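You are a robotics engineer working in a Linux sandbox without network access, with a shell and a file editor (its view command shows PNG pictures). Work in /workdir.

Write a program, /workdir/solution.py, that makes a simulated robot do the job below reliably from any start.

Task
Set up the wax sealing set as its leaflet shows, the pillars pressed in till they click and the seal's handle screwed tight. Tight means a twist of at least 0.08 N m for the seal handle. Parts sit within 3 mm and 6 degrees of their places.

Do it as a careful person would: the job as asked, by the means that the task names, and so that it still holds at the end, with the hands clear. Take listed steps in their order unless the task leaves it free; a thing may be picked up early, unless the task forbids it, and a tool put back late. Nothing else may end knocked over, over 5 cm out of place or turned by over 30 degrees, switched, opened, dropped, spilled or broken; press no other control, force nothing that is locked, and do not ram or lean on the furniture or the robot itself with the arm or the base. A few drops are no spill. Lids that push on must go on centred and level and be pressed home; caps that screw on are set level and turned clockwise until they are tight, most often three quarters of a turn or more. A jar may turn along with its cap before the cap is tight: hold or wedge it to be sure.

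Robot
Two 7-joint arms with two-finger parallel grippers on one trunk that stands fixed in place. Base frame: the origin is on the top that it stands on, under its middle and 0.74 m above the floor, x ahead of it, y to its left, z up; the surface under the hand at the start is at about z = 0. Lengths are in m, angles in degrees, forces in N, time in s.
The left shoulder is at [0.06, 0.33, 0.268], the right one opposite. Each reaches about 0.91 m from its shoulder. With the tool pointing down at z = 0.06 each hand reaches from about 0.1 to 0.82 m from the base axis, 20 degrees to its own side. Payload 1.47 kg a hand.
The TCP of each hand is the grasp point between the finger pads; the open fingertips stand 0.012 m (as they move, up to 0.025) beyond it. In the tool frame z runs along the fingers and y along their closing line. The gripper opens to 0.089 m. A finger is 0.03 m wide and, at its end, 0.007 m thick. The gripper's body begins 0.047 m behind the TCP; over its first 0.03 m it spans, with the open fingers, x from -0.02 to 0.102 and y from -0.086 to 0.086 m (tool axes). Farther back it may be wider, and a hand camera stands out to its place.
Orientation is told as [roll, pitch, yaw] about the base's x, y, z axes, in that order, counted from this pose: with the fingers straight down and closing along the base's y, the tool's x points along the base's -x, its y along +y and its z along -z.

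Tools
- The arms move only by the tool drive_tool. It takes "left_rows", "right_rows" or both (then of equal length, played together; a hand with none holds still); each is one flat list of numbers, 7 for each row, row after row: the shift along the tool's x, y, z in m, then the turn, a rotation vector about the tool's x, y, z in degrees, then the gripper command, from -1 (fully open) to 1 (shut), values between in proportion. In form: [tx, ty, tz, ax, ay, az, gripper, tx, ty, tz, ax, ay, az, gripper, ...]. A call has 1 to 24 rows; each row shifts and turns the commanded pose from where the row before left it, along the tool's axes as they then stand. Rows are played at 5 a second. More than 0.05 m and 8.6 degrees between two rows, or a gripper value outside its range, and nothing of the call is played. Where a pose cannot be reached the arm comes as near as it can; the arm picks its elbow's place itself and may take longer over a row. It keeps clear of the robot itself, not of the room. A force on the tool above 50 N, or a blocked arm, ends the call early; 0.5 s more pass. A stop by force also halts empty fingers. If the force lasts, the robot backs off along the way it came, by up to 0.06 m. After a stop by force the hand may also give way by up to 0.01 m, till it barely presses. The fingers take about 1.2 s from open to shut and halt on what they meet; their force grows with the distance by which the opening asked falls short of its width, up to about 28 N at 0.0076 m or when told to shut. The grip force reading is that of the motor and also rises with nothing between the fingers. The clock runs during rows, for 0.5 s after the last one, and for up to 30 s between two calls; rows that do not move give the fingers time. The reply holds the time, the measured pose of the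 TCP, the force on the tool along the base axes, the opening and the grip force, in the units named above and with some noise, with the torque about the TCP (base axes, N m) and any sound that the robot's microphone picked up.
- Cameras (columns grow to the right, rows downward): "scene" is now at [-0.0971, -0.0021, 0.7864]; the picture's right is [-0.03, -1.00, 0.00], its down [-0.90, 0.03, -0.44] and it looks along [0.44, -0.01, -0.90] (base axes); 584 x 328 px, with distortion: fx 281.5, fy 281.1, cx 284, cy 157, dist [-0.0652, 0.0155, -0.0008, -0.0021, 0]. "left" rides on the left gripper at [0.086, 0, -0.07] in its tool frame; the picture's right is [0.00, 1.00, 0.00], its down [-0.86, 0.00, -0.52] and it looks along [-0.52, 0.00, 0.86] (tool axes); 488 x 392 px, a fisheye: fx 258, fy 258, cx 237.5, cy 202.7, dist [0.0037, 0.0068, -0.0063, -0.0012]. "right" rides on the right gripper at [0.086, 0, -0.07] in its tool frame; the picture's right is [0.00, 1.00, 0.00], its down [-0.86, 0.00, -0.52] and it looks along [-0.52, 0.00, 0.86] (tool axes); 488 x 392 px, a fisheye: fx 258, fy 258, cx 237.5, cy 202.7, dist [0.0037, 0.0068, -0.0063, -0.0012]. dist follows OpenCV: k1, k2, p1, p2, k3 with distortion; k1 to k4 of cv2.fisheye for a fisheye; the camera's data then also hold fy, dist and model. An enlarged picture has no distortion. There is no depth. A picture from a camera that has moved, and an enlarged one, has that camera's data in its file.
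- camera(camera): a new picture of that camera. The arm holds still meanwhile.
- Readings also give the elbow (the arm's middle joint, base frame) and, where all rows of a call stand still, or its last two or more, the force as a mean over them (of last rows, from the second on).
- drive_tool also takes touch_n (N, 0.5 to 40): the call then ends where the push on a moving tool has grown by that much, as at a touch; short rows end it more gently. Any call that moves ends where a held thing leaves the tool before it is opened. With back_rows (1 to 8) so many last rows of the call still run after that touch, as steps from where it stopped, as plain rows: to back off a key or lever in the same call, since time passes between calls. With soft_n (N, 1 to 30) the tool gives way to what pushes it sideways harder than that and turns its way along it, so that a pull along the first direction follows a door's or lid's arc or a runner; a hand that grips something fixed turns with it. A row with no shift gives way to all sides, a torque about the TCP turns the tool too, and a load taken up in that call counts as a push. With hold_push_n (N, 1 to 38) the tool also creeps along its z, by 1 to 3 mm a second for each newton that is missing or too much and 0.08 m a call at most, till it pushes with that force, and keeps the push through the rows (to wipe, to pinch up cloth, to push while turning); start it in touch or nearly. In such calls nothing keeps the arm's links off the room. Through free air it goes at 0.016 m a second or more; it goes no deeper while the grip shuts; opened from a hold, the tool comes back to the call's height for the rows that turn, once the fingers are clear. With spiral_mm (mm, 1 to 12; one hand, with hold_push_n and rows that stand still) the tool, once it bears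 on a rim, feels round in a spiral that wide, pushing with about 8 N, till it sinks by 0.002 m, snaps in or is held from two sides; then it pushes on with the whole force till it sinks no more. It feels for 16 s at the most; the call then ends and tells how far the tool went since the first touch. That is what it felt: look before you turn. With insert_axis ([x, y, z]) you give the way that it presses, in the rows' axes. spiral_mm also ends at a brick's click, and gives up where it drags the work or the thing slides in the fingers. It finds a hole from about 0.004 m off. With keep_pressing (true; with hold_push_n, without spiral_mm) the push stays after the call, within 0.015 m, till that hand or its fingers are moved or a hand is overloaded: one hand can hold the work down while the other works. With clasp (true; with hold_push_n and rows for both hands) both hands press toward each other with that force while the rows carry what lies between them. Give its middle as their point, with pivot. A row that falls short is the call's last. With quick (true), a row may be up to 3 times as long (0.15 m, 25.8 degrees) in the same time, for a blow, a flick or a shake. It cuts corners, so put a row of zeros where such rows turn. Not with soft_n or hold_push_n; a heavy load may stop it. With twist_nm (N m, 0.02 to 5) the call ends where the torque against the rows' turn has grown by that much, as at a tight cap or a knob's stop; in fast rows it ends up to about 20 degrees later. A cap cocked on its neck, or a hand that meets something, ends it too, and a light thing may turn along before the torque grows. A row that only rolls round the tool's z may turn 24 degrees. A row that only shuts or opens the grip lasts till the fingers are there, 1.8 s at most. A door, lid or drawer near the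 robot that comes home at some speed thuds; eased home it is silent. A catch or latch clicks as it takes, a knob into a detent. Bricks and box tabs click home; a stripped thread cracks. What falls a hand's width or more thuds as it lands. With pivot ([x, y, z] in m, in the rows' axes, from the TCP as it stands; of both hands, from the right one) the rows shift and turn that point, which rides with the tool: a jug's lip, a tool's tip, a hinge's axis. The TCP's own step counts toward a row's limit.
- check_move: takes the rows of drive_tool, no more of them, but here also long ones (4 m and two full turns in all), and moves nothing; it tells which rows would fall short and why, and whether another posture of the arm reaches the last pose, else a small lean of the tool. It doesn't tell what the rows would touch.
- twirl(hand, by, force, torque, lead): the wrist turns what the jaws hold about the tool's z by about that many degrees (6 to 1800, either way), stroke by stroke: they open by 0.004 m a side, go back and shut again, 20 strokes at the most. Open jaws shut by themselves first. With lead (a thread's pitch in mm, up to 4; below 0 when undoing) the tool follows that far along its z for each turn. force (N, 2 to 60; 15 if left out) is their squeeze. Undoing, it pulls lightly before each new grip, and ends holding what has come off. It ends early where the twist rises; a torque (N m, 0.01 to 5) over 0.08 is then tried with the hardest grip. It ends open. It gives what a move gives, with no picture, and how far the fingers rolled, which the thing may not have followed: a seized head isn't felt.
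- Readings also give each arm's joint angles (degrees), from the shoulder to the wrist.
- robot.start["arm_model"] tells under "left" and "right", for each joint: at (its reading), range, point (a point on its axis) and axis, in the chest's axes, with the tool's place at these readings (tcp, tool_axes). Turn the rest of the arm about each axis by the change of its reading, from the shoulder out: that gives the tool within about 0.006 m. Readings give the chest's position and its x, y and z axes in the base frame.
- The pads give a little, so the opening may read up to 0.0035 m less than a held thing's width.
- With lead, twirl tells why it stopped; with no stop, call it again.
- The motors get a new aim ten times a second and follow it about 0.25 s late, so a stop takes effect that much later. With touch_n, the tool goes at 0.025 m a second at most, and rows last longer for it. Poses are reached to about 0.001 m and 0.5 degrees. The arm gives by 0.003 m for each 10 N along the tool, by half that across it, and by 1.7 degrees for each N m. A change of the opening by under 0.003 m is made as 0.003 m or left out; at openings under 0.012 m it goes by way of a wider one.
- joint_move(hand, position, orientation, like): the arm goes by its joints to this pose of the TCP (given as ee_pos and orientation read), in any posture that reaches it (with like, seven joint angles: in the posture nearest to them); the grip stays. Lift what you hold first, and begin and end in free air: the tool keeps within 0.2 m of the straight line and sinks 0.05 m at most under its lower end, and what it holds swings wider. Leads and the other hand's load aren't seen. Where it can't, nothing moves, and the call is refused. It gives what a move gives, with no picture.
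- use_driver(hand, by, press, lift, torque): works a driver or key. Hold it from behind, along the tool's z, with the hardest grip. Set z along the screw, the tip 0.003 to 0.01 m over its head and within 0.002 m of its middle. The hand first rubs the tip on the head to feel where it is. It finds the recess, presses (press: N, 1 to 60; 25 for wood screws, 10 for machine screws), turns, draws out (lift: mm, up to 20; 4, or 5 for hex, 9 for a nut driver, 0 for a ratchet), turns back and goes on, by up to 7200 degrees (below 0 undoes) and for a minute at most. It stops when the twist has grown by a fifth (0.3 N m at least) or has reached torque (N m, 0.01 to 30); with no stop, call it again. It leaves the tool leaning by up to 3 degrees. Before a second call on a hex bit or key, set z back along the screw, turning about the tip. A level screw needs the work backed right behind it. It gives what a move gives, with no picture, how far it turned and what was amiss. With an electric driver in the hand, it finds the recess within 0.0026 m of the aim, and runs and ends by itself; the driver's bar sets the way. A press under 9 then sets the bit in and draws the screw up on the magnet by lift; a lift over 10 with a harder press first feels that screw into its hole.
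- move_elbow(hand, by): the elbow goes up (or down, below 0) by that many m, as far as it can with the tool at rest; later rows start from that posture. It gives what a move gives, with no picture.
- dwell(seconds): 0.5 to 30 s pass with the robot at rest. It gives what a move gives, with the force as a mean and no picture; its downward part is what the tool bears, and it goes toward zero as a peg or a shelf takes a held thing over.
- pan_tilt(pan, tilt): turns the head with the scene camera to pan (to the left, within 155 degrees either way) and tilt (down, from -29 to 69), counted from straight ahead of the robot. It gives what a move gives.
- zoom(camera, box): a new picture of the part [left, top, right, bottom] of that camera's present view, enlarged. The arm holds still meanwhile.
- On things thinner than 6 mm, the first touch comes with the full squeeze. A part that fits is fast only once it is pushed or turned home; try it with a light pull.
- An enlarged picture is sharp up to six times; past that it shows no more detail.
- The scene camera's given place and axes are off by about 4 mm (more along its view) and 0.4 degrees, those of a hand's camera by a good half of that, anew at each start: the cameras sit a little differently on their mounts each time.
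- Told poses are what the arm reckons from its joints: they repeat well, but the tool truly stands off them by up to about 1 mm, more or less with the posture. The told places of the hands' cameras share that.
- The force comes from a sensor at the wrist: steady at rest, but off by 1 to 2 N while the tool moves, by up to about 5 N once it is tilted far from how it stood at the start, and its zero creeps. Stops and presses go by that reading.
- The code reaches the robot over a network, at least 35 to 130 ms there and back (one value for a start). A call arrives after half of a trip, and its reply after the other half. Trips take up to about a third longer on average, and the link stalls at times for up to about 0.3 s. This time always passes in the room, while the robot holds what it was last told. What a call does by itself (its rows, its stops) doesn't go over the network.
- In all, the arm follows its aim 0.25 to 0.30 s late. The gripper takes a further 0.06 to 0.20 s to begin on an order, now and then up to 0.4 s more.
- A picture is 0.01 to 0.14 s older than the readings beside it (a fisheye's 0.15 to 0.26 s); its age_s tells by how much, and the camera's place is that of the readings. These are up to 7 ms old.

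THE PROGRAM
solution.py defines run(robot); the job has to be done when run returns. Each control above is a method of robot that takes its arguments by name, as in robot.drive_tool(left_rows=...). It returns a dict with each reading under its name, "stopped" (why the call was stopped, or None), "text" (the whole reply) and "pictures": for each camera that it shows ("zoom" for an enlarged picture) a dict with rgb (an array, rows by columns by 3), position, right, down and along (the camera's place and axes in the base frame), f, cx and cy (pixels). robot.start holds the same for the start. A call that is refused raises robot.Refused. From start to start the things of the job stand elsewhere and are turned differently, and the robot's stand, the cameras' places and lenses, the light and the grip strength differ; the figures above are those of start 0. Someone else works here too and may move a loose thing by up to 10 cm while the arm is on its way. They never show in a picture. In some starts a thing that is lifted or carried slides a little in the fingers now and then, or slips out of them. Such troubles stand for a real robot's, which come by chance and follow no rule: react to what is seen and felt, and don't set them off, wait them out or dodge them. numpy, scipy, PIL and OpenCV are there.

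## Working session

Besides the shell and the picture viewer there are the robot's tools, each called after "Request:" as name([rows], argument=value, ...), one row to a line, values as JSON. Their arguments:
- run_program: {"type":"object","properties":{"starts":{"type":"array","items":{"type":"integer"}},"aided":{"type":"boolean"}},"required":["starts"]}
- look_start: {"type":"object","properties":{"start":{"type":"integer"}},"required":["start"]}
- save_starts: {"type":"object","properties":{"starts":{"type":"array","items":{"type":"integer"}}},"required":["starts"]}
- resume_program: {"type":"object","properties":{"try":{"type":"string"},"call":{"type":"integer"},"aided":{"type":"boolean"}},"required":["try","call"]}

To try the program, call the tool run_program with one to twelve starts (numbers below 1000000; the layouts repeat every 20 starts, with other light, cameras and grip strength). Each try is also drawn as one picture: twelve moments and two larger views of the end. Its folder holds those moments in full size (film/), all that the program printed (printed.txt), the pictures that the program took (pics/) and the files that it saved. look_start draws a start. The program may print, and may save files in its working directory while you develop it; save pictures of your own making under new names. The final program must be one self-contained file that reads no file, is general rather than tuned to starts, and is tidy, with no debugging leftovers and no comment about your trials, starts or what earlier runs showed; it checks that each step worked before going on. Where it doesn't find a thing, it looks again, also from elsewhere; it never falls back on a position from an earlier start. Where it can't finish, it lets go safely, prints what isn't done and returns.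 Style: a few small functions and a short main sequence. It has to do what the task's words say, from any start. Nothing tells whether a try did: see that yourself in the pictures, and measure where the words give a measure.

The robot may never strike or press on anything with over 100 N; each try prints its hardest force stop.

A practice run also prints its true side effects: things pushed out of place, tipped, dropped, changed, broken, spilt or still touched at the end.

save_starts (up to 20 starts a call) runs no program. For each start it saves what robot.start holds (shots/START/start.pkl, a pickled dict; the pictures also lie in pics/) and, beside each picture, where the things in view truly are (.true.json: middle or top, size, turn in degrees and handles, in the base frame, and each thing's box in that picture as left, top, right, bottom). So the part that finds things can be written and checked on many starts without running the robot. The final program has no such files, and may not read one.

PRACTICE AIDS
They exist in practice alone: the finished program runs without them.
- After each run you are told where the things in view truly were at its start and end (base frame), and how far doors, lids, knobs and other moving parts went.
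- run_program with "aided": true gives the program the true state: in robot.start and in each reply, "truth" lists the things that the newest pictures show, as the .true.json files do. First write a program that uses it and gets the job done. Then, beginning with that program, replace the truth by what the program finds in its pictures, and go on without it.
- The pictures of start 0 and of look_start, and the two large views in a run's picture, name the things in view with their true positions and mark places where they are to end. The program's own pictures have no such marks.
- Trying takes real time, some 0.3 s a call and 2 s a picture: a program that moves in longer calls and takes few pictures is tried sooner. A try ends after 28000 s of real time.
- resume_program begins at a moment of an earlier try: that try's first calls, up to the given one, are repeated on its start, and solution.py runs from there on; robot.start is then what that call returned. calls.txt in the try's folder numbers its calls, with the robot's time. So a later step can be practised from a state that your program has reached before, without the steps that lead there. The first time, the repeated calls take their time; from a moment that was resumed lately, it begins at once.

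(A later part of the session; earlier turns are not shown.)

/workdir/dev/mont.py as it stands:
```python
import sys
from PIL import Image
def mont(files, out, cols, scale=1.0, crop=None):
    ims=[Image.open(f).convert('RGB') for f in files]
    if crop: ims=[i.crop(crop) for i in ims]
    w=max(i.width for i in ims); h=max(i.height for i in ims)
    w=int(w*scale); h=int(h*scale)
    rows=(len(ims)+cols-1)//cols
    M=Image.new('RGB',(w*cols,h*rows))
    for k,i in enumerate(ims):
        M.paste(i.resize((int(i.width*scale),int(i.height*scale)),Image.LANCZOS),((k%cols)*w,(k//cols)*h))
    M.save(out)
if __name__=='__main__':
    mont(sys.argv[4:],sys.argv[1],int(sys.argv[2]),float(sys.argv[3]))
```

View /workdir/dev/m.png

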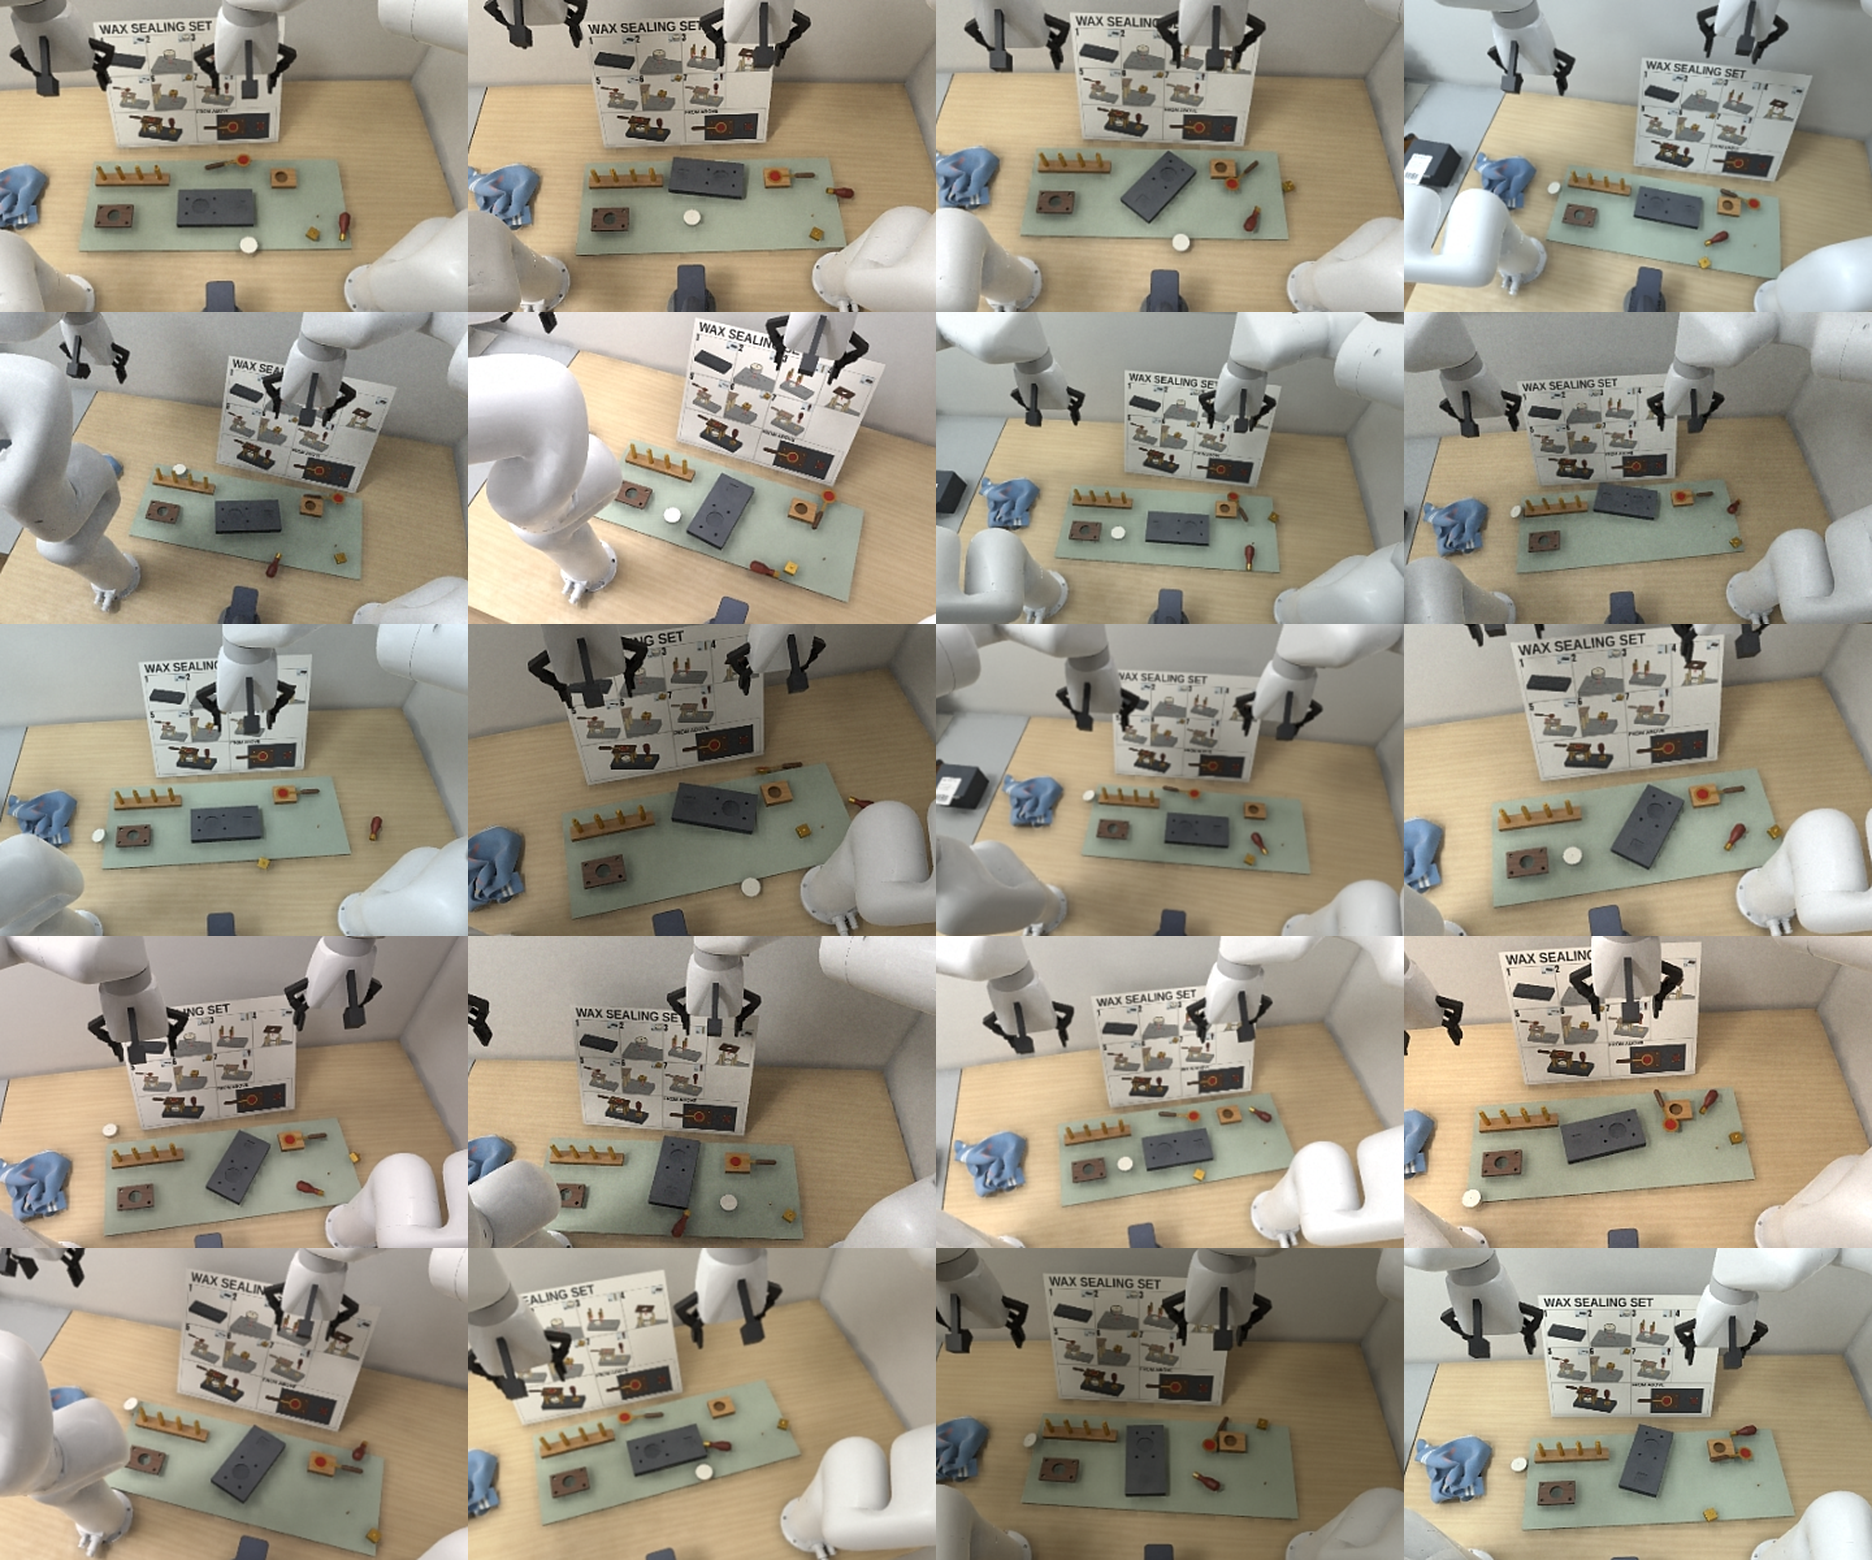

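```bash
cd /workdir; cat > dev/base.py <<'E'
import numpy as np, cv2, pickle
from scipy.spatial.transform import Rotation as Rot
R0 = np.diag([-1.0, 1.0, -1.0])
def rot_of(o): return Rot.from_euler('xyz', o, degrees=True).as_matrix() @ R0
def down(yaw, pitch=0, roll=0): return Rot.from_euler('xyz',[roll,pitch,yaw],degrees=True).as_matrix() @ R0
class Bot:
    def __init__(s, robot):
        s.r=robot; s.last=robot.start; s.grip={'left':-1.0,'right':-1.0}; s.n=0
    def pose(s,h): return np.array(s.last[h+'_ee_pos']), rot_of(s.last[h+'_orientation'])
    def call(s,name,**k):
        o=getattr(s.r,name)(**k)
        if 'left_ee_pos' in o: s.last=o
        return o
    def move(s,h,p,R=None,g=None,step=0.04,**k):
        p0,Ra=s.pose(h)
        if R is None: R=Ra
        if g is not None: s.grip[h]=g
        rv=Rot.from_matrix(Ra.T@R).as_rotvec()
        n=max(1,int(np.ceil(np.linalg.norm(np.array(p)-p0)/step)),int(np.ceil(np.degrees(np.linalg.norm(rv))/8)))
        rows=[]
        for i in range(n):
            Ri=Ra@Rot.from_rotvec(rv*i/n).as_matrix()
            rows.append(list(Ri.T@(np.array(p)-p0)/n)+list(np.degrees(rv)/n)+[s.grip[h]])
        for i in range(0,n,24):
            o=s.call('drive_tool',**{h+'_rows':[float(v) for r in rows[i:i+24] for v in r]},**k)
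            if o['stopped']: print('stopped',o['stopped']); break
        return o
    def save(s,pic,name):
        cv2.imwrite(name+'.png',pic['rgb'][:,:,::-1]); pickle.dump(pic,open(name+'.pkl','wb'))
E
cat dev/base.py > solution.py; cat >> solution.py <<'E'
def run(robot):
    b=Bot(robot)
    o=b.move('left',[0.33,0.42,0.3]); print(o['text']); print(o.keys(), o['pictures'].keys())
    b.move('right',[0.33,-0.35,0.3])
    o=b.call('camera',camera='scene'); b.save(o['pictures']['scene'],'s'); print(o['text'])
    o=b.call('zoom',camera='scene',box=[175,5,335,120]); b.save(o['pictures']['zoom'],'z0'); print(o['text']); print({k:v for k,v in o['pictures']['zoom'].items() if k!='rgb'}, o['pictures']['zoom']['rgb'].shape)
    b.move('right',[0.36,0.04,0.26],down(0,-50))
    o=b.call('camera',camera='right'); b.save(o['pictures']['right'],'r')
    for i,box in enumerate([[60,0,250,150],[240,0,430,150],[60,120,250,270],[240,120,430,270]]):
        o=b.call('zoom',camera='right',box=box); b.save(o['pictures']['zoom'],f'z{i+1}'); print(o['text']);print({k:v for k,v in o['pictures']['zoom'].items() if k!='rgb'}, o['pictures']['zoom']['rgb'].shape)
E
```

```text
(no output)
```

Request:
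run_program(starts=[0], aided=true)

```text
start 0: the program ran to its end; ended at 8 s after 10 calls; force stops 0; side effects: none; picture: runs/002_start0/film.png
truly, at the start (base frame, m): slate foot middle [0.27, 0.006, 0.018], turned -92.0 degrees; tea light middle [0.174, -0.065, 0.016], turned 78.0 degrees; stove plate middle [0.257, 0.241, 0.02], turned -92.0 degrees; melting spoon middle [0.394, -0.027, 0.015], turned 100.0 degrees; seal die middle [0.198, -0.214, 0.02], turned -129.0 degrees; brass pillar middle [0.357, 0.274, 0.046], turned -92.0 degrees; brass pillar middle [0.356, 0.229, 0.046], turned -92.0 degrees; brass pillar middle [0.355, 0.184, 0.046], turned -92.0 degrees; brass pillar middle [0.354, 0.139, 0.046], turned -92.0 degrees; seal handle middle [0.212, -0.288, 0.019], turned 165.0 degrees; sealing leaflet middle [0.558, 0.049, 0.133], turned -89.0 degrees; sealing project board middle [0.29, 0.006, 0.012], turned -92.0 degrees; painting cloth middle [0.311, 0.507, 0.02], its own corners [[0.293, 0.504, 0.001], [0.252, 0.426, 0.007], [0.356, 0.477, 0.001], [0.405, 0.613, 0.018]], 29% lying open
truly, at the end (base frame, m): slate foot middle [0.27, 0.006, 0.018], turned -92.0 degrees; tea light middle [0.174, -0.065, 0.016], turned 78.0 degrees; stove plate middle [0.257, 0.241, 0.02], turned -92.0 degrees; melting spoon middle [0.394, -0.027, 0.015], turned 100.0 degrees; seal die middle [0.198, -0.214, 0.02], turned -129.0 degrees; brass pillar middle [0.357, 0.274, 0.046], turned -92.0 degrees; brass pillar middle [0.356, 0.229, 0.046], turned -92.0 degrees; brass pillar middle [0.355, 0.184, 0.046], turned -92.0 degrees; brass pillar middle [0.354, 0.139, 0.046], turned -92.0 degrees; seal handle middle [0.212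, -0.288, 0.019], turned 165.0 degrees; sealing leaflet middle [0.558, 0.049, 0.133], turned -89.0 degrees; sealing project board middle [0.29, 0.006, 0.012], turned -92.0 degrees; painting cloth middle [0.311, 0.507, 0.02], its own corners [[0.293, 0.504, 0.001], [0.252, 0.426, 0.007], [0.356, 0.477, 0.001], [0.405, 0.613, 0.018]], 29% lying open; address label middle [0.287, 0.732, 0.075], turned -90.0 degrees; label feeder middle [0.325, 0.732, 0.038], turned -90.0 degrees
4.9, 95.8, -158.1]
left_elbow: [-0.067, 0.5301, 0.449]
right_ee_pos: [0.3878, -0.0542, 0.2903]
right_orientation: [-0.1, 0.0, 0.1]
right_wrist_force: [0.0, -0.3, 0.1]
right_ft_torque: [0.04, 0.01, 0.0]
right_grip_width: 0.0889
right_gripper_force: 0.0
right_joint angles: [36.4, -9.7, 3.4, 117.1, 0.5, 72.6, -140.5]
right_elbow: [0.06, -0.3261, 0.5661]
left joints allow a turn about the tool's z of: [70.0, -360.0]
chest position: [0.0001, 0.0001, 0.2679]
chest axes: [[1.0, 0.0, 0.0], [0.0, 1.0, 0.0], [0.0, 0.0, 1.0]]
head pan, tilt: [-1.9, 63.6]
dict_keys(['stopped', 'text', 'time_s', 'left_ee_pos', 'left_orientation', 'left_wrist_force', 'left_ft_torque', 'left_grip_width', 'left_gripper_force', 'left_joint angles', 'left_elbow', 'right_ee_pos', 'right_orientation', 'right_wrist_force', 'right_ft_torque', 'right_grip_width', 'right_gripper_force', 'right_joint angles', 'right_elbow', "left joints allow a turn about the tool's z of", 'chest position', 'chest axes', 'head pan, tilt', 'truth', 'pictures']) dict_keys([])
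taken
2.76 times; it has an f, cx and cy of its own
{'position': array([-0.0971, -0.0021,  0.7864]), 'right': array([-0.0327, -0.9995,  0.    ]), 'down': array([-0.8956,  0.0293, -0.4439]), 'along': array([ 0.4436, -0.0145, -0.8961]), 'f': 775.6, 'cx': 373.4, 'cy': 429.5, 'age_s': 0.034} (327, 584, 3)
1.59 times; it has an f, cx and cy of its own
{'position': array([0.2514, 0.0399, 0.2391]), 'right': array([5.8e-03, 1.0e+00, 1.0e-04]), 'down': array([ 0.1539, -0.001 ,  0.9881]), 'along': array([ 0.9881, -0.0058, -0.1539]), 'f': 410.4, 'cx': 462.5, 'cy': 550.5, 'age_s': 0.197} (488, 488, 3)
1.47 times; it has an f, cx and cy of its own
{'position': array([0.2518, 0.0401, 0.2392]), 'right': array([5.3e-03, 1.0e+00, 5.0e-04]), 'down': array([ 0.154 , -0.0013,  0.9881]), 'along': array([ 0.9881, -0.0052, -0.1541]), 'f': 379.7, 'cx': -4.0, 'cy': 542.0, 'age_s': 0.201} (488, 488, 3)
2.09 times; it has an f, cx and cy of its own
{'position': array([0.2519, 0.0401, 0.2393]), 'right': array([5.e-03, 1.e+00, 8.e-04]), 'down': array([ 0.154 , -0.0016,  0.9881]), 'along': array([ 0.9881, -0.0049, -0.154 ]), 'f': 538.7, 'cx': 460.8, 'cy': 265.1, 'age_s': 0.204} (488, 488, 3)
1.98 times; it has an f, cx and cy of its own
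{'position': array([0.2519, 0.0401, 0.2393]), 'right': array([0.005, 1.   , 0.001]), 'down': array([ 0.154 , -0.0017,  0.9881]), 'along': array([ 0.9881, -0.0049, -0.154 ]), 'f': 511.3, 'cx': -5.1, 'cy': 264.9, 'age_s': 0.208} (488, 488, 3)
```

```bash
cd /workdir; ls -R runs | head -60; cd runs/002_start0; python3 -c "
import sys; sys.path.insert(0,'/workdir/dev')
from PIL import Image
im=[Image.open(f) for f in ['z0.png','r.png']]
M=Image.new('RGB',(584*2+488,654))
M.paste(im[0].resize((584*2,654),Image.LANCZOS),(0,0)); M.paste(im[1],(1168,0)); M.save('/workdir/dev/m.png')
"
```

```text
runs:
002_start0

runs/002_start0:
calls.txt
film
film.png
pics
printed.txt
r.pkl
r.png
s.pkl
s.png
solution.py
z0.pkl
z0.png
z1.pkl
z1.png
z2.pkl
z2.png
z3.pkl
z3.png
z4.pkl
z4.png

runs/002_start0/film:
00_0s.png
01_0s.png
02_5s.png
03_5s.png
04_5s.png
05_5s.png
06_5s.png
07_5s.png
08_5s.png
09_5s.png
10_8s.png
11_8s.png

runs/002_start0/pics:
000_left.json
000_left.png
000_right.json
000_right.png
000_scene.json
000_scene.png
004_scene.json
004_scene.png
005_zoom.json
005_zoom.png
007_right.json
007_right.png
008_zoom.json
008_zoom.png
009_zoom.json
009_zoom.png
010_zoom.json
010_zoom.png
011_zoom.json
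011_zoom.png
```

View /workdir/dev/m.png

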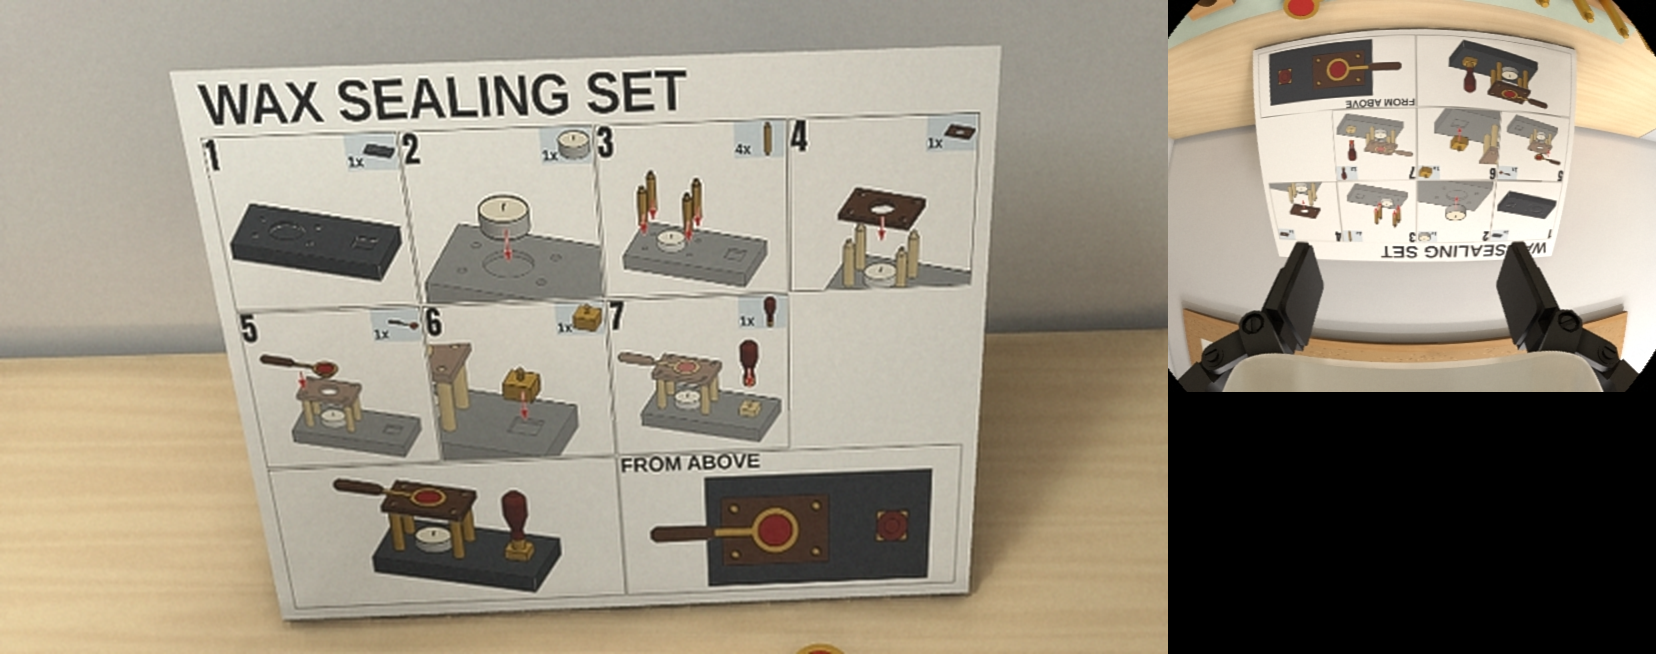

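```bash
cd /workdir; cat >> dev/base.py <<'E'
def project(pic,P):
    P=np.atleast_2d(np.array(P,float))-pic['position']
    X=np.stack([P@pic['right'],P@pic['down'],P@pic['along']],-1)
    x,y=X[:,0]/X[:,2],X[:,1]/X[:,2]
    m=pic.get('model')
    if m=='fisheye':
        r=np.hypot(X[:,0],X[:,1])+1e-12; t=np.arctan2(r,X[:,2]); k=pic['dist']
        d=t*(1+k[0]*t**2+k[1]*t**4+k[2]*t**6+k[3]*t**8); x,y=X[:,0]/r*d,X[:,1]/r*d
    elif m:
        k1,k2,p1,p2,k3=pic['dist']; r2=x*x+y*y; s=1+k1*r2+k2*r2**2+k3*r2**3
        x,y=x*s+2*p1*x*y+p2*(r2+2*x*x), y*s+p1*(r2+2*y*y)+2*p2*x*y
    return np.stack([pic['f']*x+pic['cx'],pic.get('fy',pic['f'])*y+pic['cy']],-1)
CAM=np.array([0.086,0,-0.07]); CAX=np.array([-0.52,0,0.854])
def look(b,h,P,dist,yaw,elev,name,half=45):
    R=down(yaw,elev-58.7)
    cam=np.array(P)-R@CAX*dist
    b.move(h,cam-R@CAM,R)
    b.call('dwell',seconds=0.6)
    o=b.call('zoom',camera=h,box=[237-half,202-half,237+half,202+half]); b.save(o['pictures']['zoom'],name)
    return o
def truth(b,name): return [t for t in b.r.start['truth'] if t['name']==name]
E
cat dev/base.py > solution.py; cat >> solution.py <<'E'
def run(robot):
    b=Bot(robot)
    b.move('left',[0.33,0.42,0.3]); b.move('right',[0.33,-0.35,0.3])
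    for i,box in enumerate([[195,28,275,70],[255,28,335,70],[195,60,275,90],[205,85,330,115]]):
        o=b.call('zoom',camera='scene',box=box); b.save(o['pictures']['zoom'],f'l{i}')
    T=lambda n: np.array(truth(b,n)[0]['centre'])
    look(b,'right',T('slate foot')+[0,0,0.01],0.25,0,90,'slate',100)
    look(b,'right',T('tea light'),0.22,0,90,'tea',40)
    look(b,'right',T('seal die'),0.22,0,90,'die',40)
    look(b,'right',T('seal handle'),0.22,0,90,'handle',50)
    look(b,'right',T('melting spoon'),0.22,0,90,'spoon',80)
    look(b,'right',T('melting spoon'),0.22,0,50,'spoon2',80)
    look(b,'right',T('seal die'),0.22,0,55,'die2',40)
    b.move('right',[0.33,-0.35,0.3],down(0))
    look(b,'left',T('stove plate'),0.22,0,90,'plate',60)
    look(b,'left',T('stove plate'),0.22,0,55,'plate2',60)
    look(b,'left',T('brass pillar')+[0,-0.02,0],0.24,0,45,'pillar',50)
E
```

```text
(no output)
```

Request:
run_program(starts=[0], aided=true)

```text
start 0: the program ran to its end; ended at 38 s after 37 calls; force stops 0; side effects: pressed on wallx- with the arm or base; picture: runs/003_start0/film.png
truly, at the start (base frame, m): slate foot middle [0.27, 0.006, 0.018], turned -92.0 degrees; tea light middle [0.174, -0.065, 0.016], turned 78.0 degrees; stove plate middle [0.257, 0.241, 0.02], turned -92.0 degrees; melting spoon middle [0.394, -0.027, 0.015], turned 100.0 degrees; seal die middle [0.198, -0.214, 0.02], turned -129.0 degrees; brass pillar middle [0.357, 0.274, 0.046], turned -92.0 degrees; brass pillar middle [0.356, 0.229, 0.046], turned -92.0 degrees; brass pillar middle [0.355, 0.184, 0.046], turned -92.0 degrees; brass pillar middle [0.354, 0.139, 0.046], turned -92.0 degrees; seal handle middle [0.212, -0.288, 0.019], turned 165.0 degrees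; sealing leaflet middle [0.558, 0.049, 0.133], turned -89.0 degrees; sealing project board middle [0.29, 0.006, 0.012], turned -92.0 degrees; painting cloth middle [0.311, 0.507, 0.02], its own corners [[0.293, 0.504, 0.001], [0.252, 0.426, 0.007], [0.356, 0.477, 0.001], [0.405, 0.613, 0.018]], 29% lying open
truly, at the end (base frame, m): slate foot middle [0.27, 0.006, 0.018], turned -92.0 degrees; tea light middle [0.174, -0.065, 0.016], turned 78.0 degrees; stove plate middle [0.257, 0.241, 0.02], turned -92.0 degrees; melting spoon middle [0.394, -0.027, 0.015], turned 100.0 degrees; seal die middle [0.198, -0.214, 0.02], turned -129.0 degrees; brass pillar middle [0.357, 0.274, 0.046], turned -92.0 degrees; brass pillar middle [0.356, 0.229, 0.046], turned -92.0 degrees; brass pillar middle [0.355, 0.184, 0.046], turned -92.0 degrees; brass pillar middle [0.354, 0.139, 0.046], turned -92.0 degrees; seal handle middle [0.212, -0.288, 0.019], turned 165.0 degrees; sealing project board middle [0.29, 0.006, 0.012], turned -92.0 degrees; painting cloth middle [0.311, 0.507, 0.02], its own corners [[0.293, 0.504, 0.001], [0.252, 0.426, 0.007], [0.356, 0.477, 0.001], [0.405, 0.613, 0.018]], 29% lying open; sealing leaflet middle [0.558, 0.049, 0.133], turned -89.0 degrees
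stopped stopped in row 7 (right hand): the arm was blocked (forearm on something outside); the commanded pose is now the measured one
stopped stopped in row 2 (right hand): the arm was blocked (forearm on something outside); the commanded pose is now the measured one
```

```bash
cd /workdir/runs/003_start0; python3 /workdir/dev/mont.py /workdir/dev/m.png 2 1.4 l0.png l1.png l2.png l3.png;  python3 /workdir/dev/mont.py /workdir/dev/m2.png 4 1 slate.png tea.png die.png handle.png spoon.png spoon2.png die2.png plate.png plate2.png pillar.png; cat calls.txt | cut -c1-150 | head -50
```

```text
1 2.4 s drive_tool
2 4.7 s drive_tool
3 4.7 s zoom
4 4.8 s zoom
5 4.9 s zoom
6 4.9 s zoom
7 7.7 s drive_tool
8 8.8 s dwell
9 8.9 s zoom
10 10.3 s drive_tool
11 11.4 s dwell
12 11.5 s zoom
13 13.0 s drive_tool
14 14.2 s dwell
15 14.2 s zoom
16 15.2 s drive_tool
17 16.4 s dwell
18 16.4 s zoom
19 18.8 s drive_tool
20 19.9 s dwell
21 20.0 s zoom
22 21.8 s drive_tool
23 22.9 s dwell
24 23.0 s zoom
25 25.9 s drive_tool
26 27.1 s dwell
27 27.1 s zoom
28 29.2 s drive_tool
29 32.0 s drive_tool
30 33.1 s dwell
31 33.2 s zoom
32 34.8 s drive_tool
33 35.9 s dwell
34 36.0 s zoom
35 37.0 s drive_tool
36 38.1 s dwell
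37 38.2 s zoom
```

View /workdir/dev/m.png

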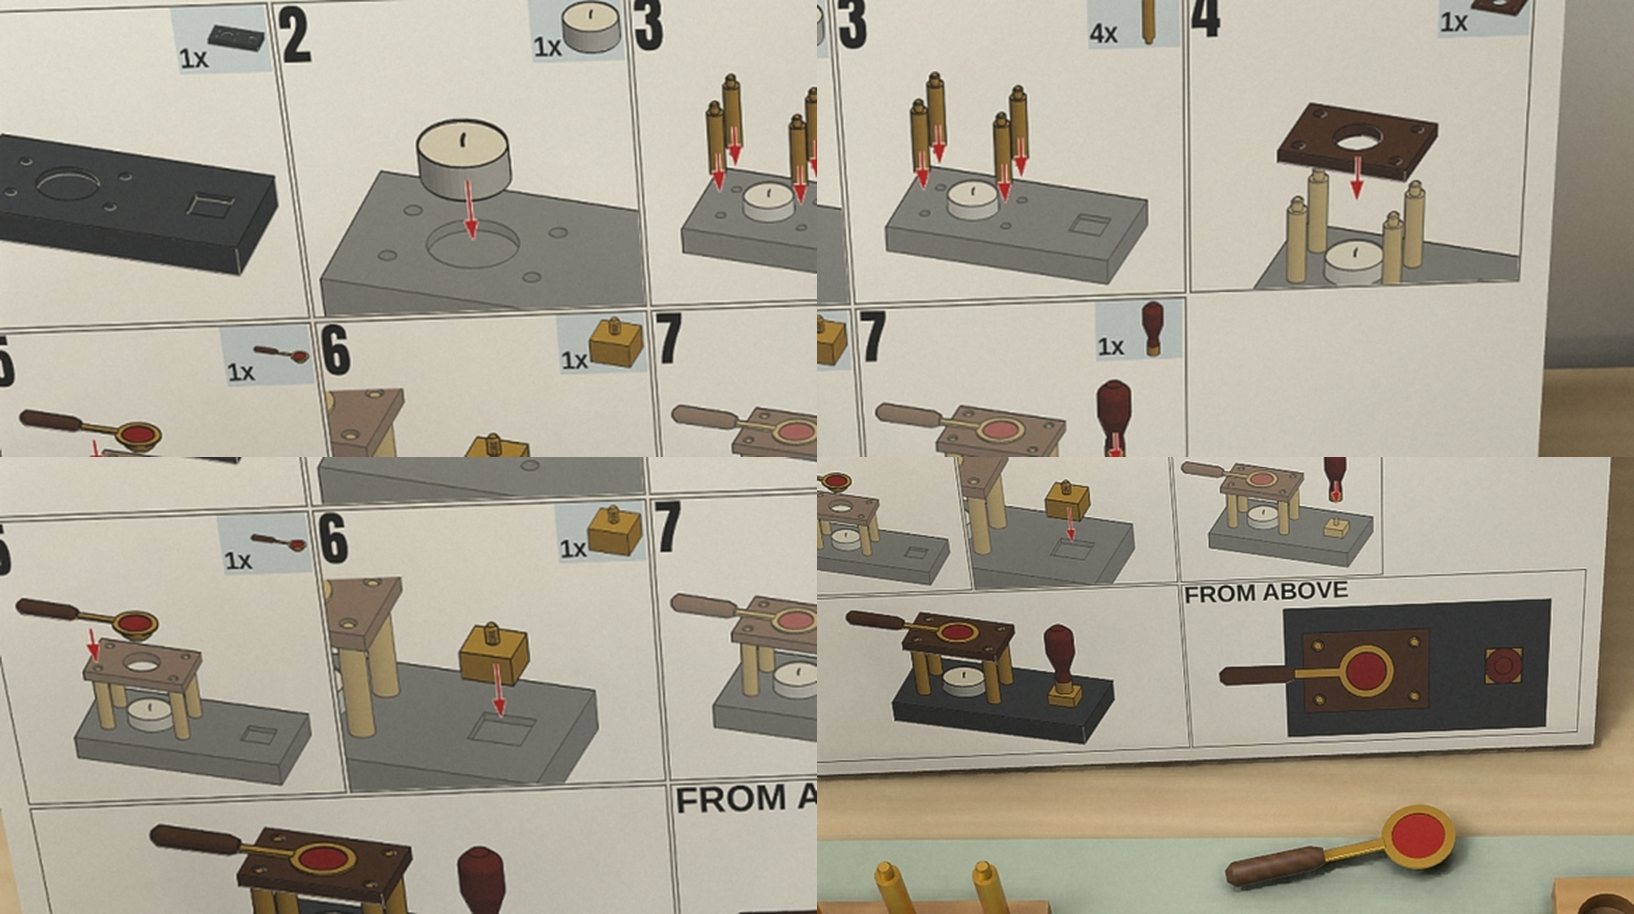

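View /workdir/dev/m2.png

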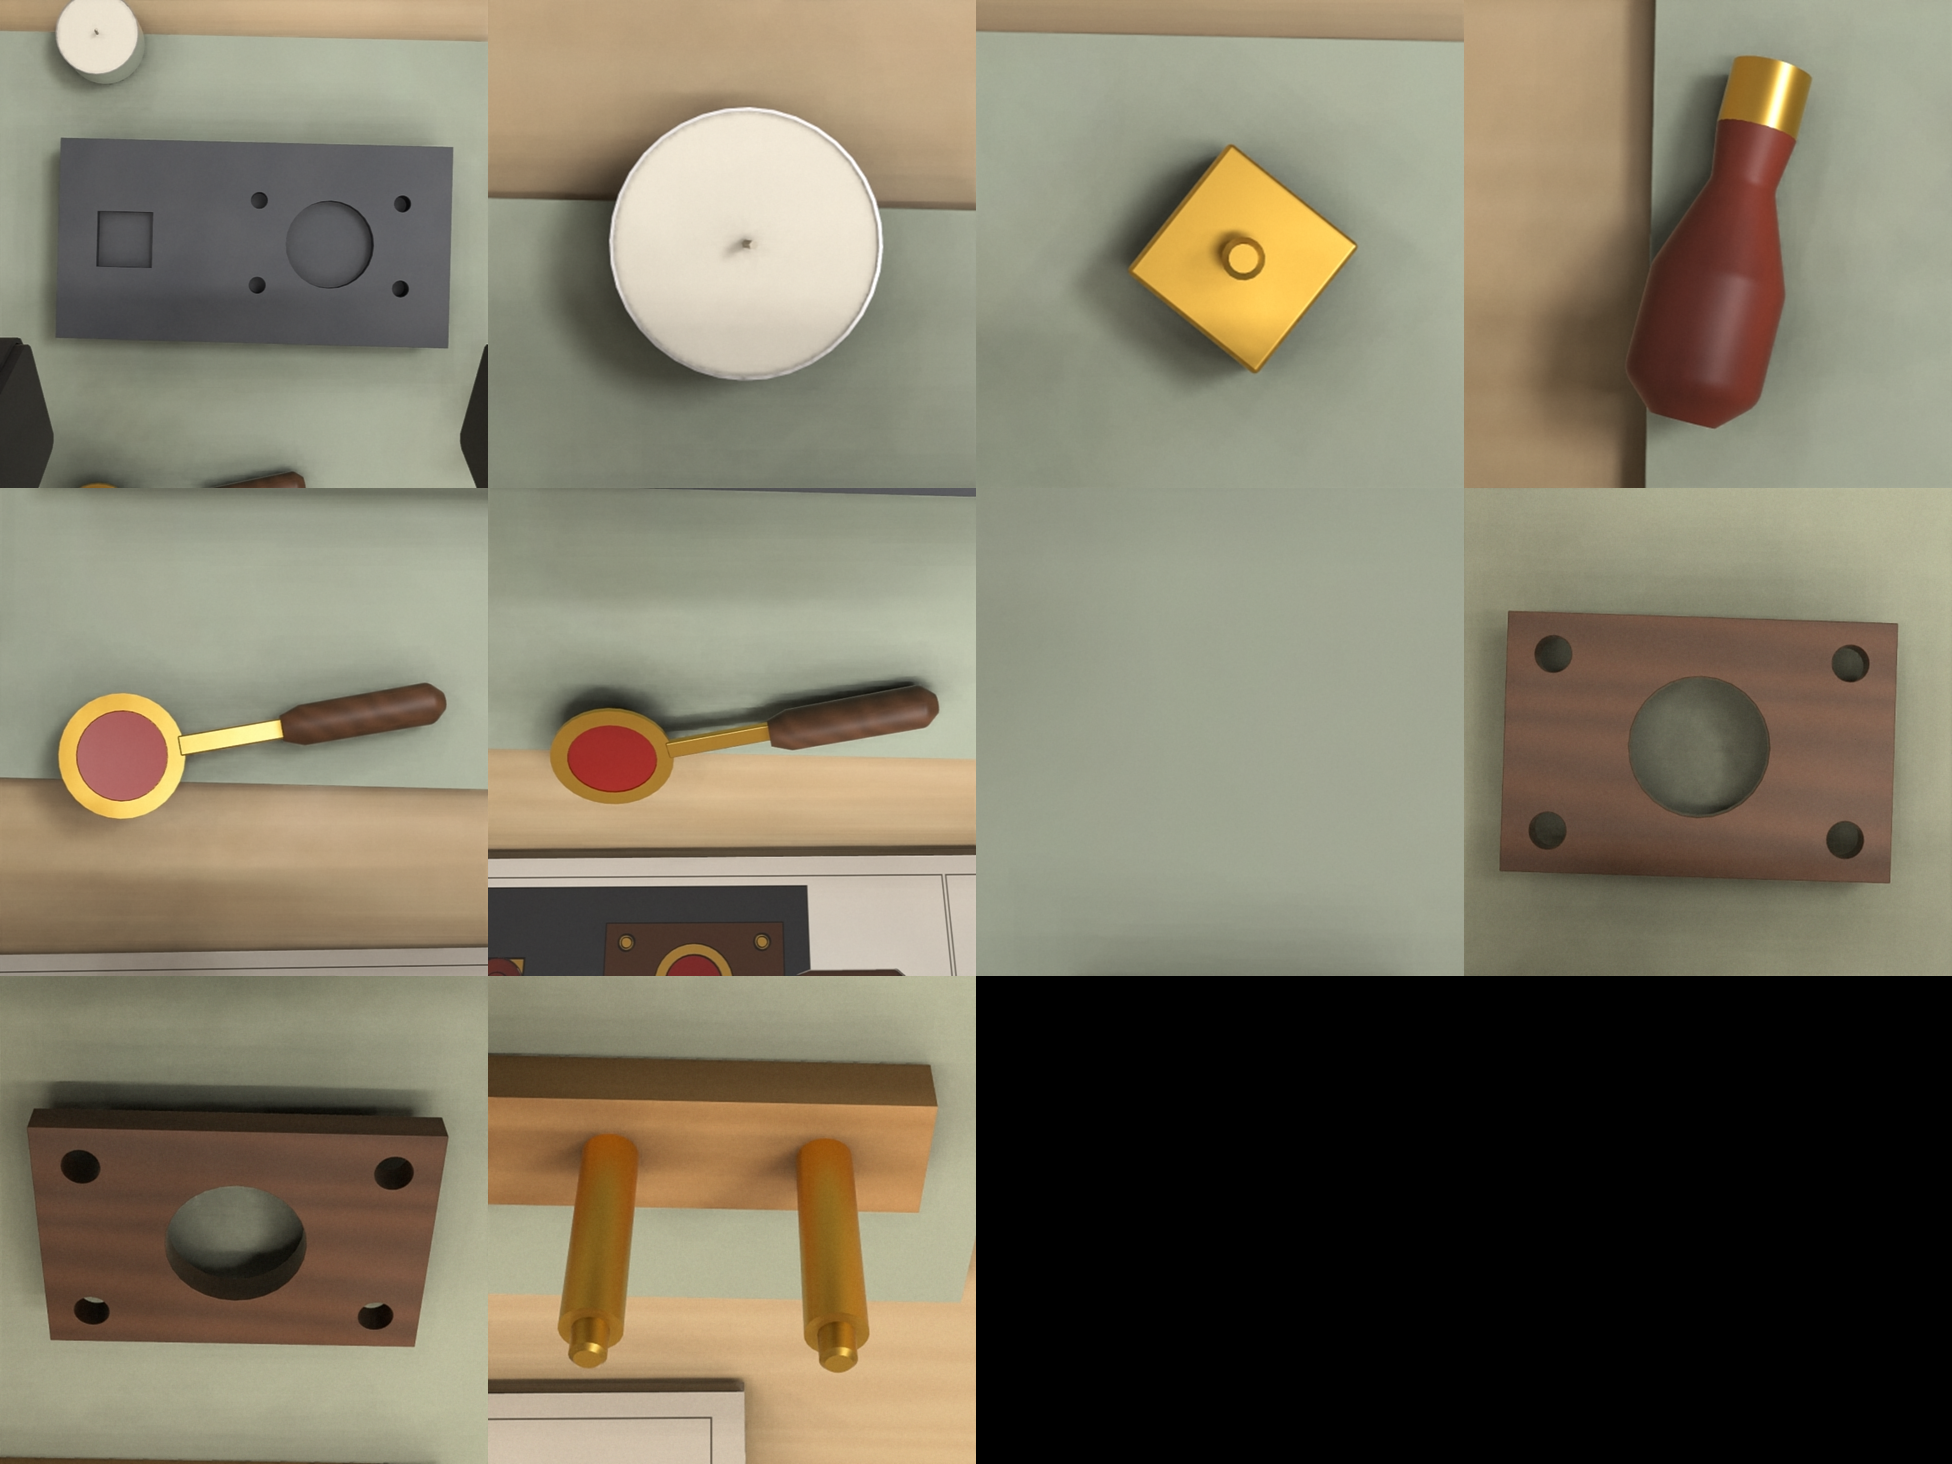

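View /workdir/runs/003_start0/film.png

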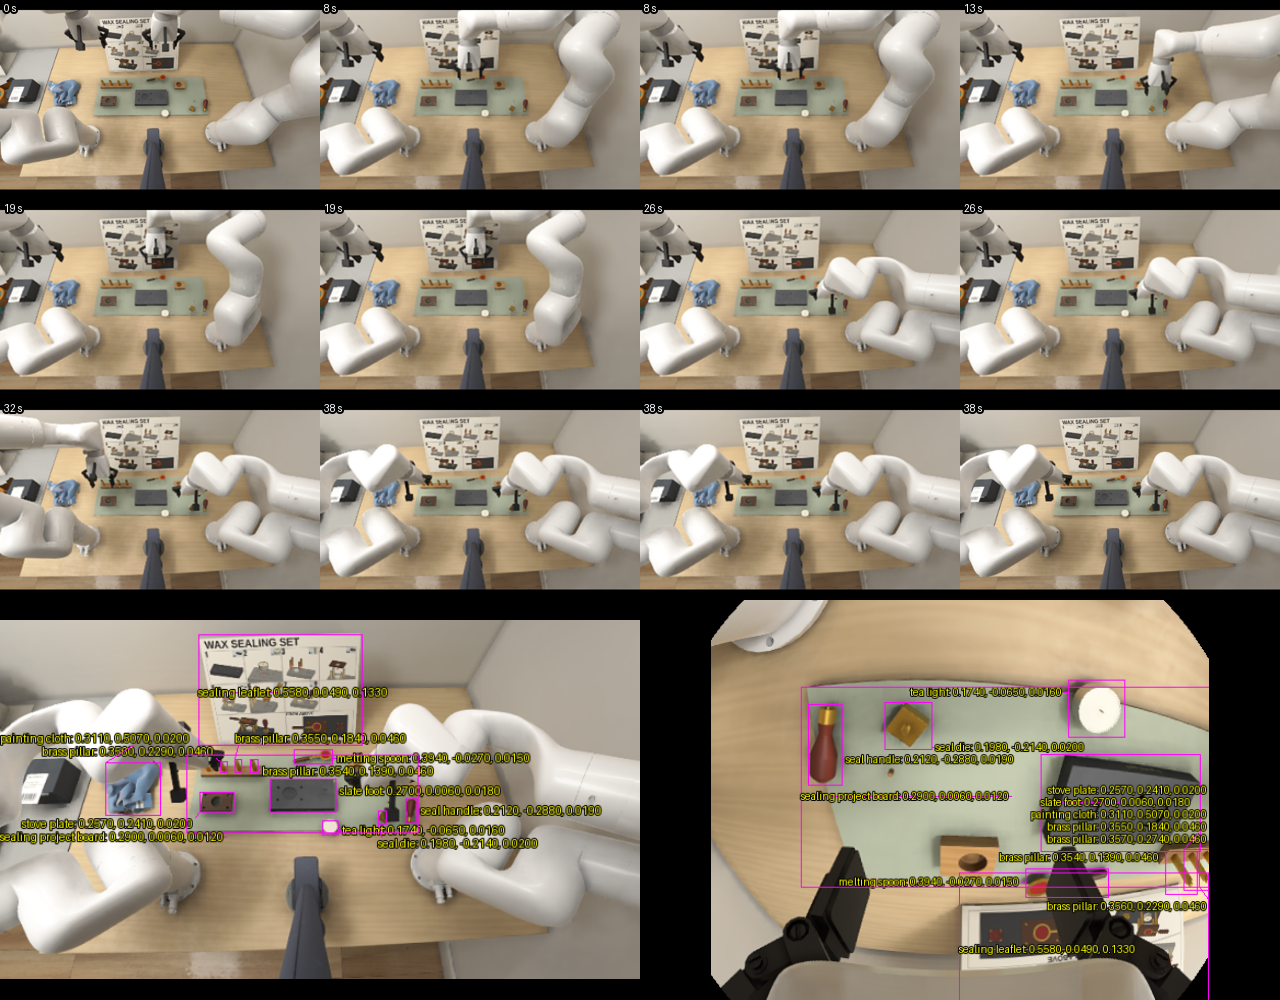

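```bash
cd /workdir; cat dev/base.py > solution.py; cat >> solution.py <<'E'
def run(robot):
    b=Bot(robot)
    def st(h,tag=''): print(tag,b.last[h+'_ee_pos'],b.last[h+'_joint angles'],b.last[h+'_elbow'],b.last[h+'_grip_width'],b.last[h+'_wrist_force'])
    print(b.call('check_move',right_rows=[0.1,0,0.1,0,0,0,-1, 0,-0.3,0.1,0,0,90,-1, -0.9,0,0,0,0,0,-1]))
    b.move('left',[0.33,0.42,0.3])
    b.move('right',[0.27,-0.14,0.06],down(90)); st('right')
    for g in [-1,-0.5,0,0.4,0.7,1]:
        b.move('right',[0.27,-0.14,0.042],down(90),g=g)
        o=b.call('drive_tool',right_rows=[0,0,0,0,0,0,g]*4)
        o=b.call('drive_tool',right_rows=[0,0,0.002,0,0,0,g]*14,touch_n=3); st('right',g); print(o['stopped'])
        if g==1: print(o['text'])
    b.move('right',[0.27,-0.14,0.2],down(0)); st('right')
    for nm,yaw,g in [('a',0,-1),('b',90,-1),('c',90,0.5),('d',90,1)]:
        b.move('right',[0.27,-0.12,0.15],down(yaw),g=g); o=b.call('drive_tool',right_rows=[0,0,0,0,0,0,g]*4); st('right')
        if nm=='a':
            R=down(-90,-58.7); b.move('left',np.array([0.27,0.2,0.21])-R@CAM,R); st('left')
        o=b.call('zoom',camera='left',box=[237-100,202-100,237+100,202+100]); b.save(o['pictures']['zoom'],nm)
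        o=b.call('camera',camera='right'); b.save(o['pictures']['right'],'r'+nm)
E
```

```text
(no output)
```

Request:
run_program(starts=[0])

```text
start 0: the program ran to its end; ended at 53 s after 39 calls; force stops 0; side effects: pressed on wallx- with the arm or base; picture: runs/004_start0/film.png
truly, at the start (base frame, m): slate foot middle [0.27, 0.006, 0.018], turned -92.0 degrees; tea light middle [0.174, -0.065, 0.016], turned 78.0 degrees; stove plate middle [0.257, 0.241, 0.02], turned -92.0 degrees; melting spoon middle [0.394, -0.027, 0.015], turned 100.0 degrees; seal die middle [0.198, -0.214, 0.02], turned -129.0 degrees; brass pillar middle [0.357, 0.274, 0.046], turned -92.0 degrees; brass pillar middle [0.356, 0.229, 0.046], turned -92.0 degrees; brass pillar middle [0.355, 0.184, 0.046], turned -92.0 degrees; brass pillar middle [0.354, 0.139, 0.046], turned -92.0 degrees; seal handle middle [0.212, -0.288, 0.019], turned 165.0 degrees; sealing leaflet middle [0.558, 0.049, 0.133], turned -89.0 degrees; sealing project board middle [0.29, 0.006, 0.012], turned -92.0 degrees; painting cloth middle [0.311, 0.507, 0.02], its own corners [[0.293, 0.504, 0.001], [0.252, 0.426, 0.007], [0.356, 0.477, 0.001], [0.405, 0.613, 0.018]], 29% lying open
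truly, at the end (base frame, m): slate foot middle [0.27, 0.006, 0.018], turned -92.0 degrees; tea light middle [0.174, -0.065, 0.016], turned 78.0 degrees; stove plate middle [0.257, 0.241, 0.02], turned -92.0 degrees; melting spoon middle [0.394, -0.027, 0.015], turned 100.0 degrees; seal die middle [0.198, -0.214, 0.02], turned -129.0 degrees; brass pillar middle [0.357, 0.274, 0.046], turned -92.0 degrees; brass pillar middle [0.356, 0.229, 0.046], turned -92.0 degrees; brass pillar middle [0.355, 0.184, 0.046], turned -92.0 degrees; brass pillar middle [0.354, 0.139, 0.046], turned -92.0 degrees; seal handle middle [0.212, -0.288, 0.019], turned 165.0 degrees; sealing project board middle [0.29, 0.006, 0.012], turned -92.0 degrees; sealing leaflet middle [0.558, 0.049, 0.133], turned -89.0 degrees; painting cloth middle [0.311, 0.507, 0.02], its own corners [[0.293, 0.504, 0.001], [0.252, 0.426, 0.007], [0.356, 0.477, 0.001], [0.405, 0.613, 0.018]], 29% lying open
s asked; the commanded pose now lies on the row's line, as far along as the tool got
time_s: 35.2
left_ee_pos: [0.3316, 0.418, 0.2999]
left_orientation: [0.1, -0.1, 0.1]
left_wrist_force: [0.0, 0.1, -0.6]
left_ft_torque: [-0.02, 0.02, 0.0]
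left_grip_width: 0.0889
left_gripper_force: 0.0
left_joint angles: [49.3, -59.9, -40.9, 135.6, -34.8, 95.6, -158.0]
left_elbow: [-0.0659, 0.5301, 0.449]
right_ee_pos: [0.2795, -0.1174, 0.0331]
right_orientation: [-1.9, 2.8, 90.3]
right_wrist_force: [0.3, 0.0, 0.2]
right_ft_torque: [-0.01, 0.04, 0.0]
right_grip_width: 0.0
right_gripper_force: 22.7
right_joint angles: [125.5, -54.2, -88.1, 155.3, -73.5, 61.6, -173.2]
right_elbow: [0.2399, -0.4921, 0.4411]
right joints allow a turn about the tool's z of: [360.0, 0.0]
chest position: [0.0001, 0.0001, 0.2679]
chest axes: [[1.0, 0.0, 0.0], [0.0, 1.0, 0.0], [0.0, 0.0, 1.0]]
head pan, tilt: [-1.9, 63.6]
hardest press of base, trunk or arm so far: 257 N
stops so far: 8
stopped in row 4 (right hand): the force on the tool changed by as much as was asked; the commanded pose now lies on the row's line, as far along as the tool got
stopped stopped in row 6 (right hand): the arm was blocked (forearm on something outside); the commanded pose is now the measured one
 [0.2746, -0.1224, 0.09] [112.9, -47.9, -70.2, 156.5, -56.3, 61.4, -153.7] [0.185, -0.5001, 0.4779] 0.0 [0.4, 0.1, -0.1]
stopped stopped in row 8 (right hand): the arm was blocked (forearm on something outside); the commanded pose is now the measured one
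 [0.2672, -0.1173, 0.1502] [100.2, -46.0, -52.3, 154.9, -39.6, 63.7, -102.6] [0.1341, -0.508, 0.495] 0.0889 [0.1, 0.0, 0.1]
 [0.2877, 0.1852, 0.2636] [77.9, -115.7, -53.9, 166.0, -52.7, 79.9, -175.3] [0.0429, 0.6102, 0.1691] 0.0889 [-0.4, -0.1, -1.0]
stopped stopped in row 3 (right hand): the arm was blocked (forearm on something outside); the commanded pose is now the measured one
 [0.2672, -0.1176, 0.1493] [101.7, -46.8, -53.4, 154.6, -41.0, 64.7, -110.6] [0.14, -0.509, 0.492] 0.0889 [0.1, 0.1, 0.0]
stopped stopped in row 3 (right hand): the arm was blocked; the commanded pose is now the measured one
 [0.2671, -0.118, 0.1485] [102.7, -47.3, -54.0, 154.5, -41.9, 65.5, -116.0] [0.1439, -0.51, 0.489] 0.0222 [-0.1, -0.2, 0.0]
stopped stopped in row 3 (right hand): the arm was blocked (forearm on something outside); the commanded pose is now the measured one
 [0.2689, -0.1181, 0.1481] [103.8, -48.0, -54.8, 154.3, -43.2, 66.2, -122.4] [0.149, -0.5108, 0.487] 0.0 [0.2, 0.0, 0.1]
```

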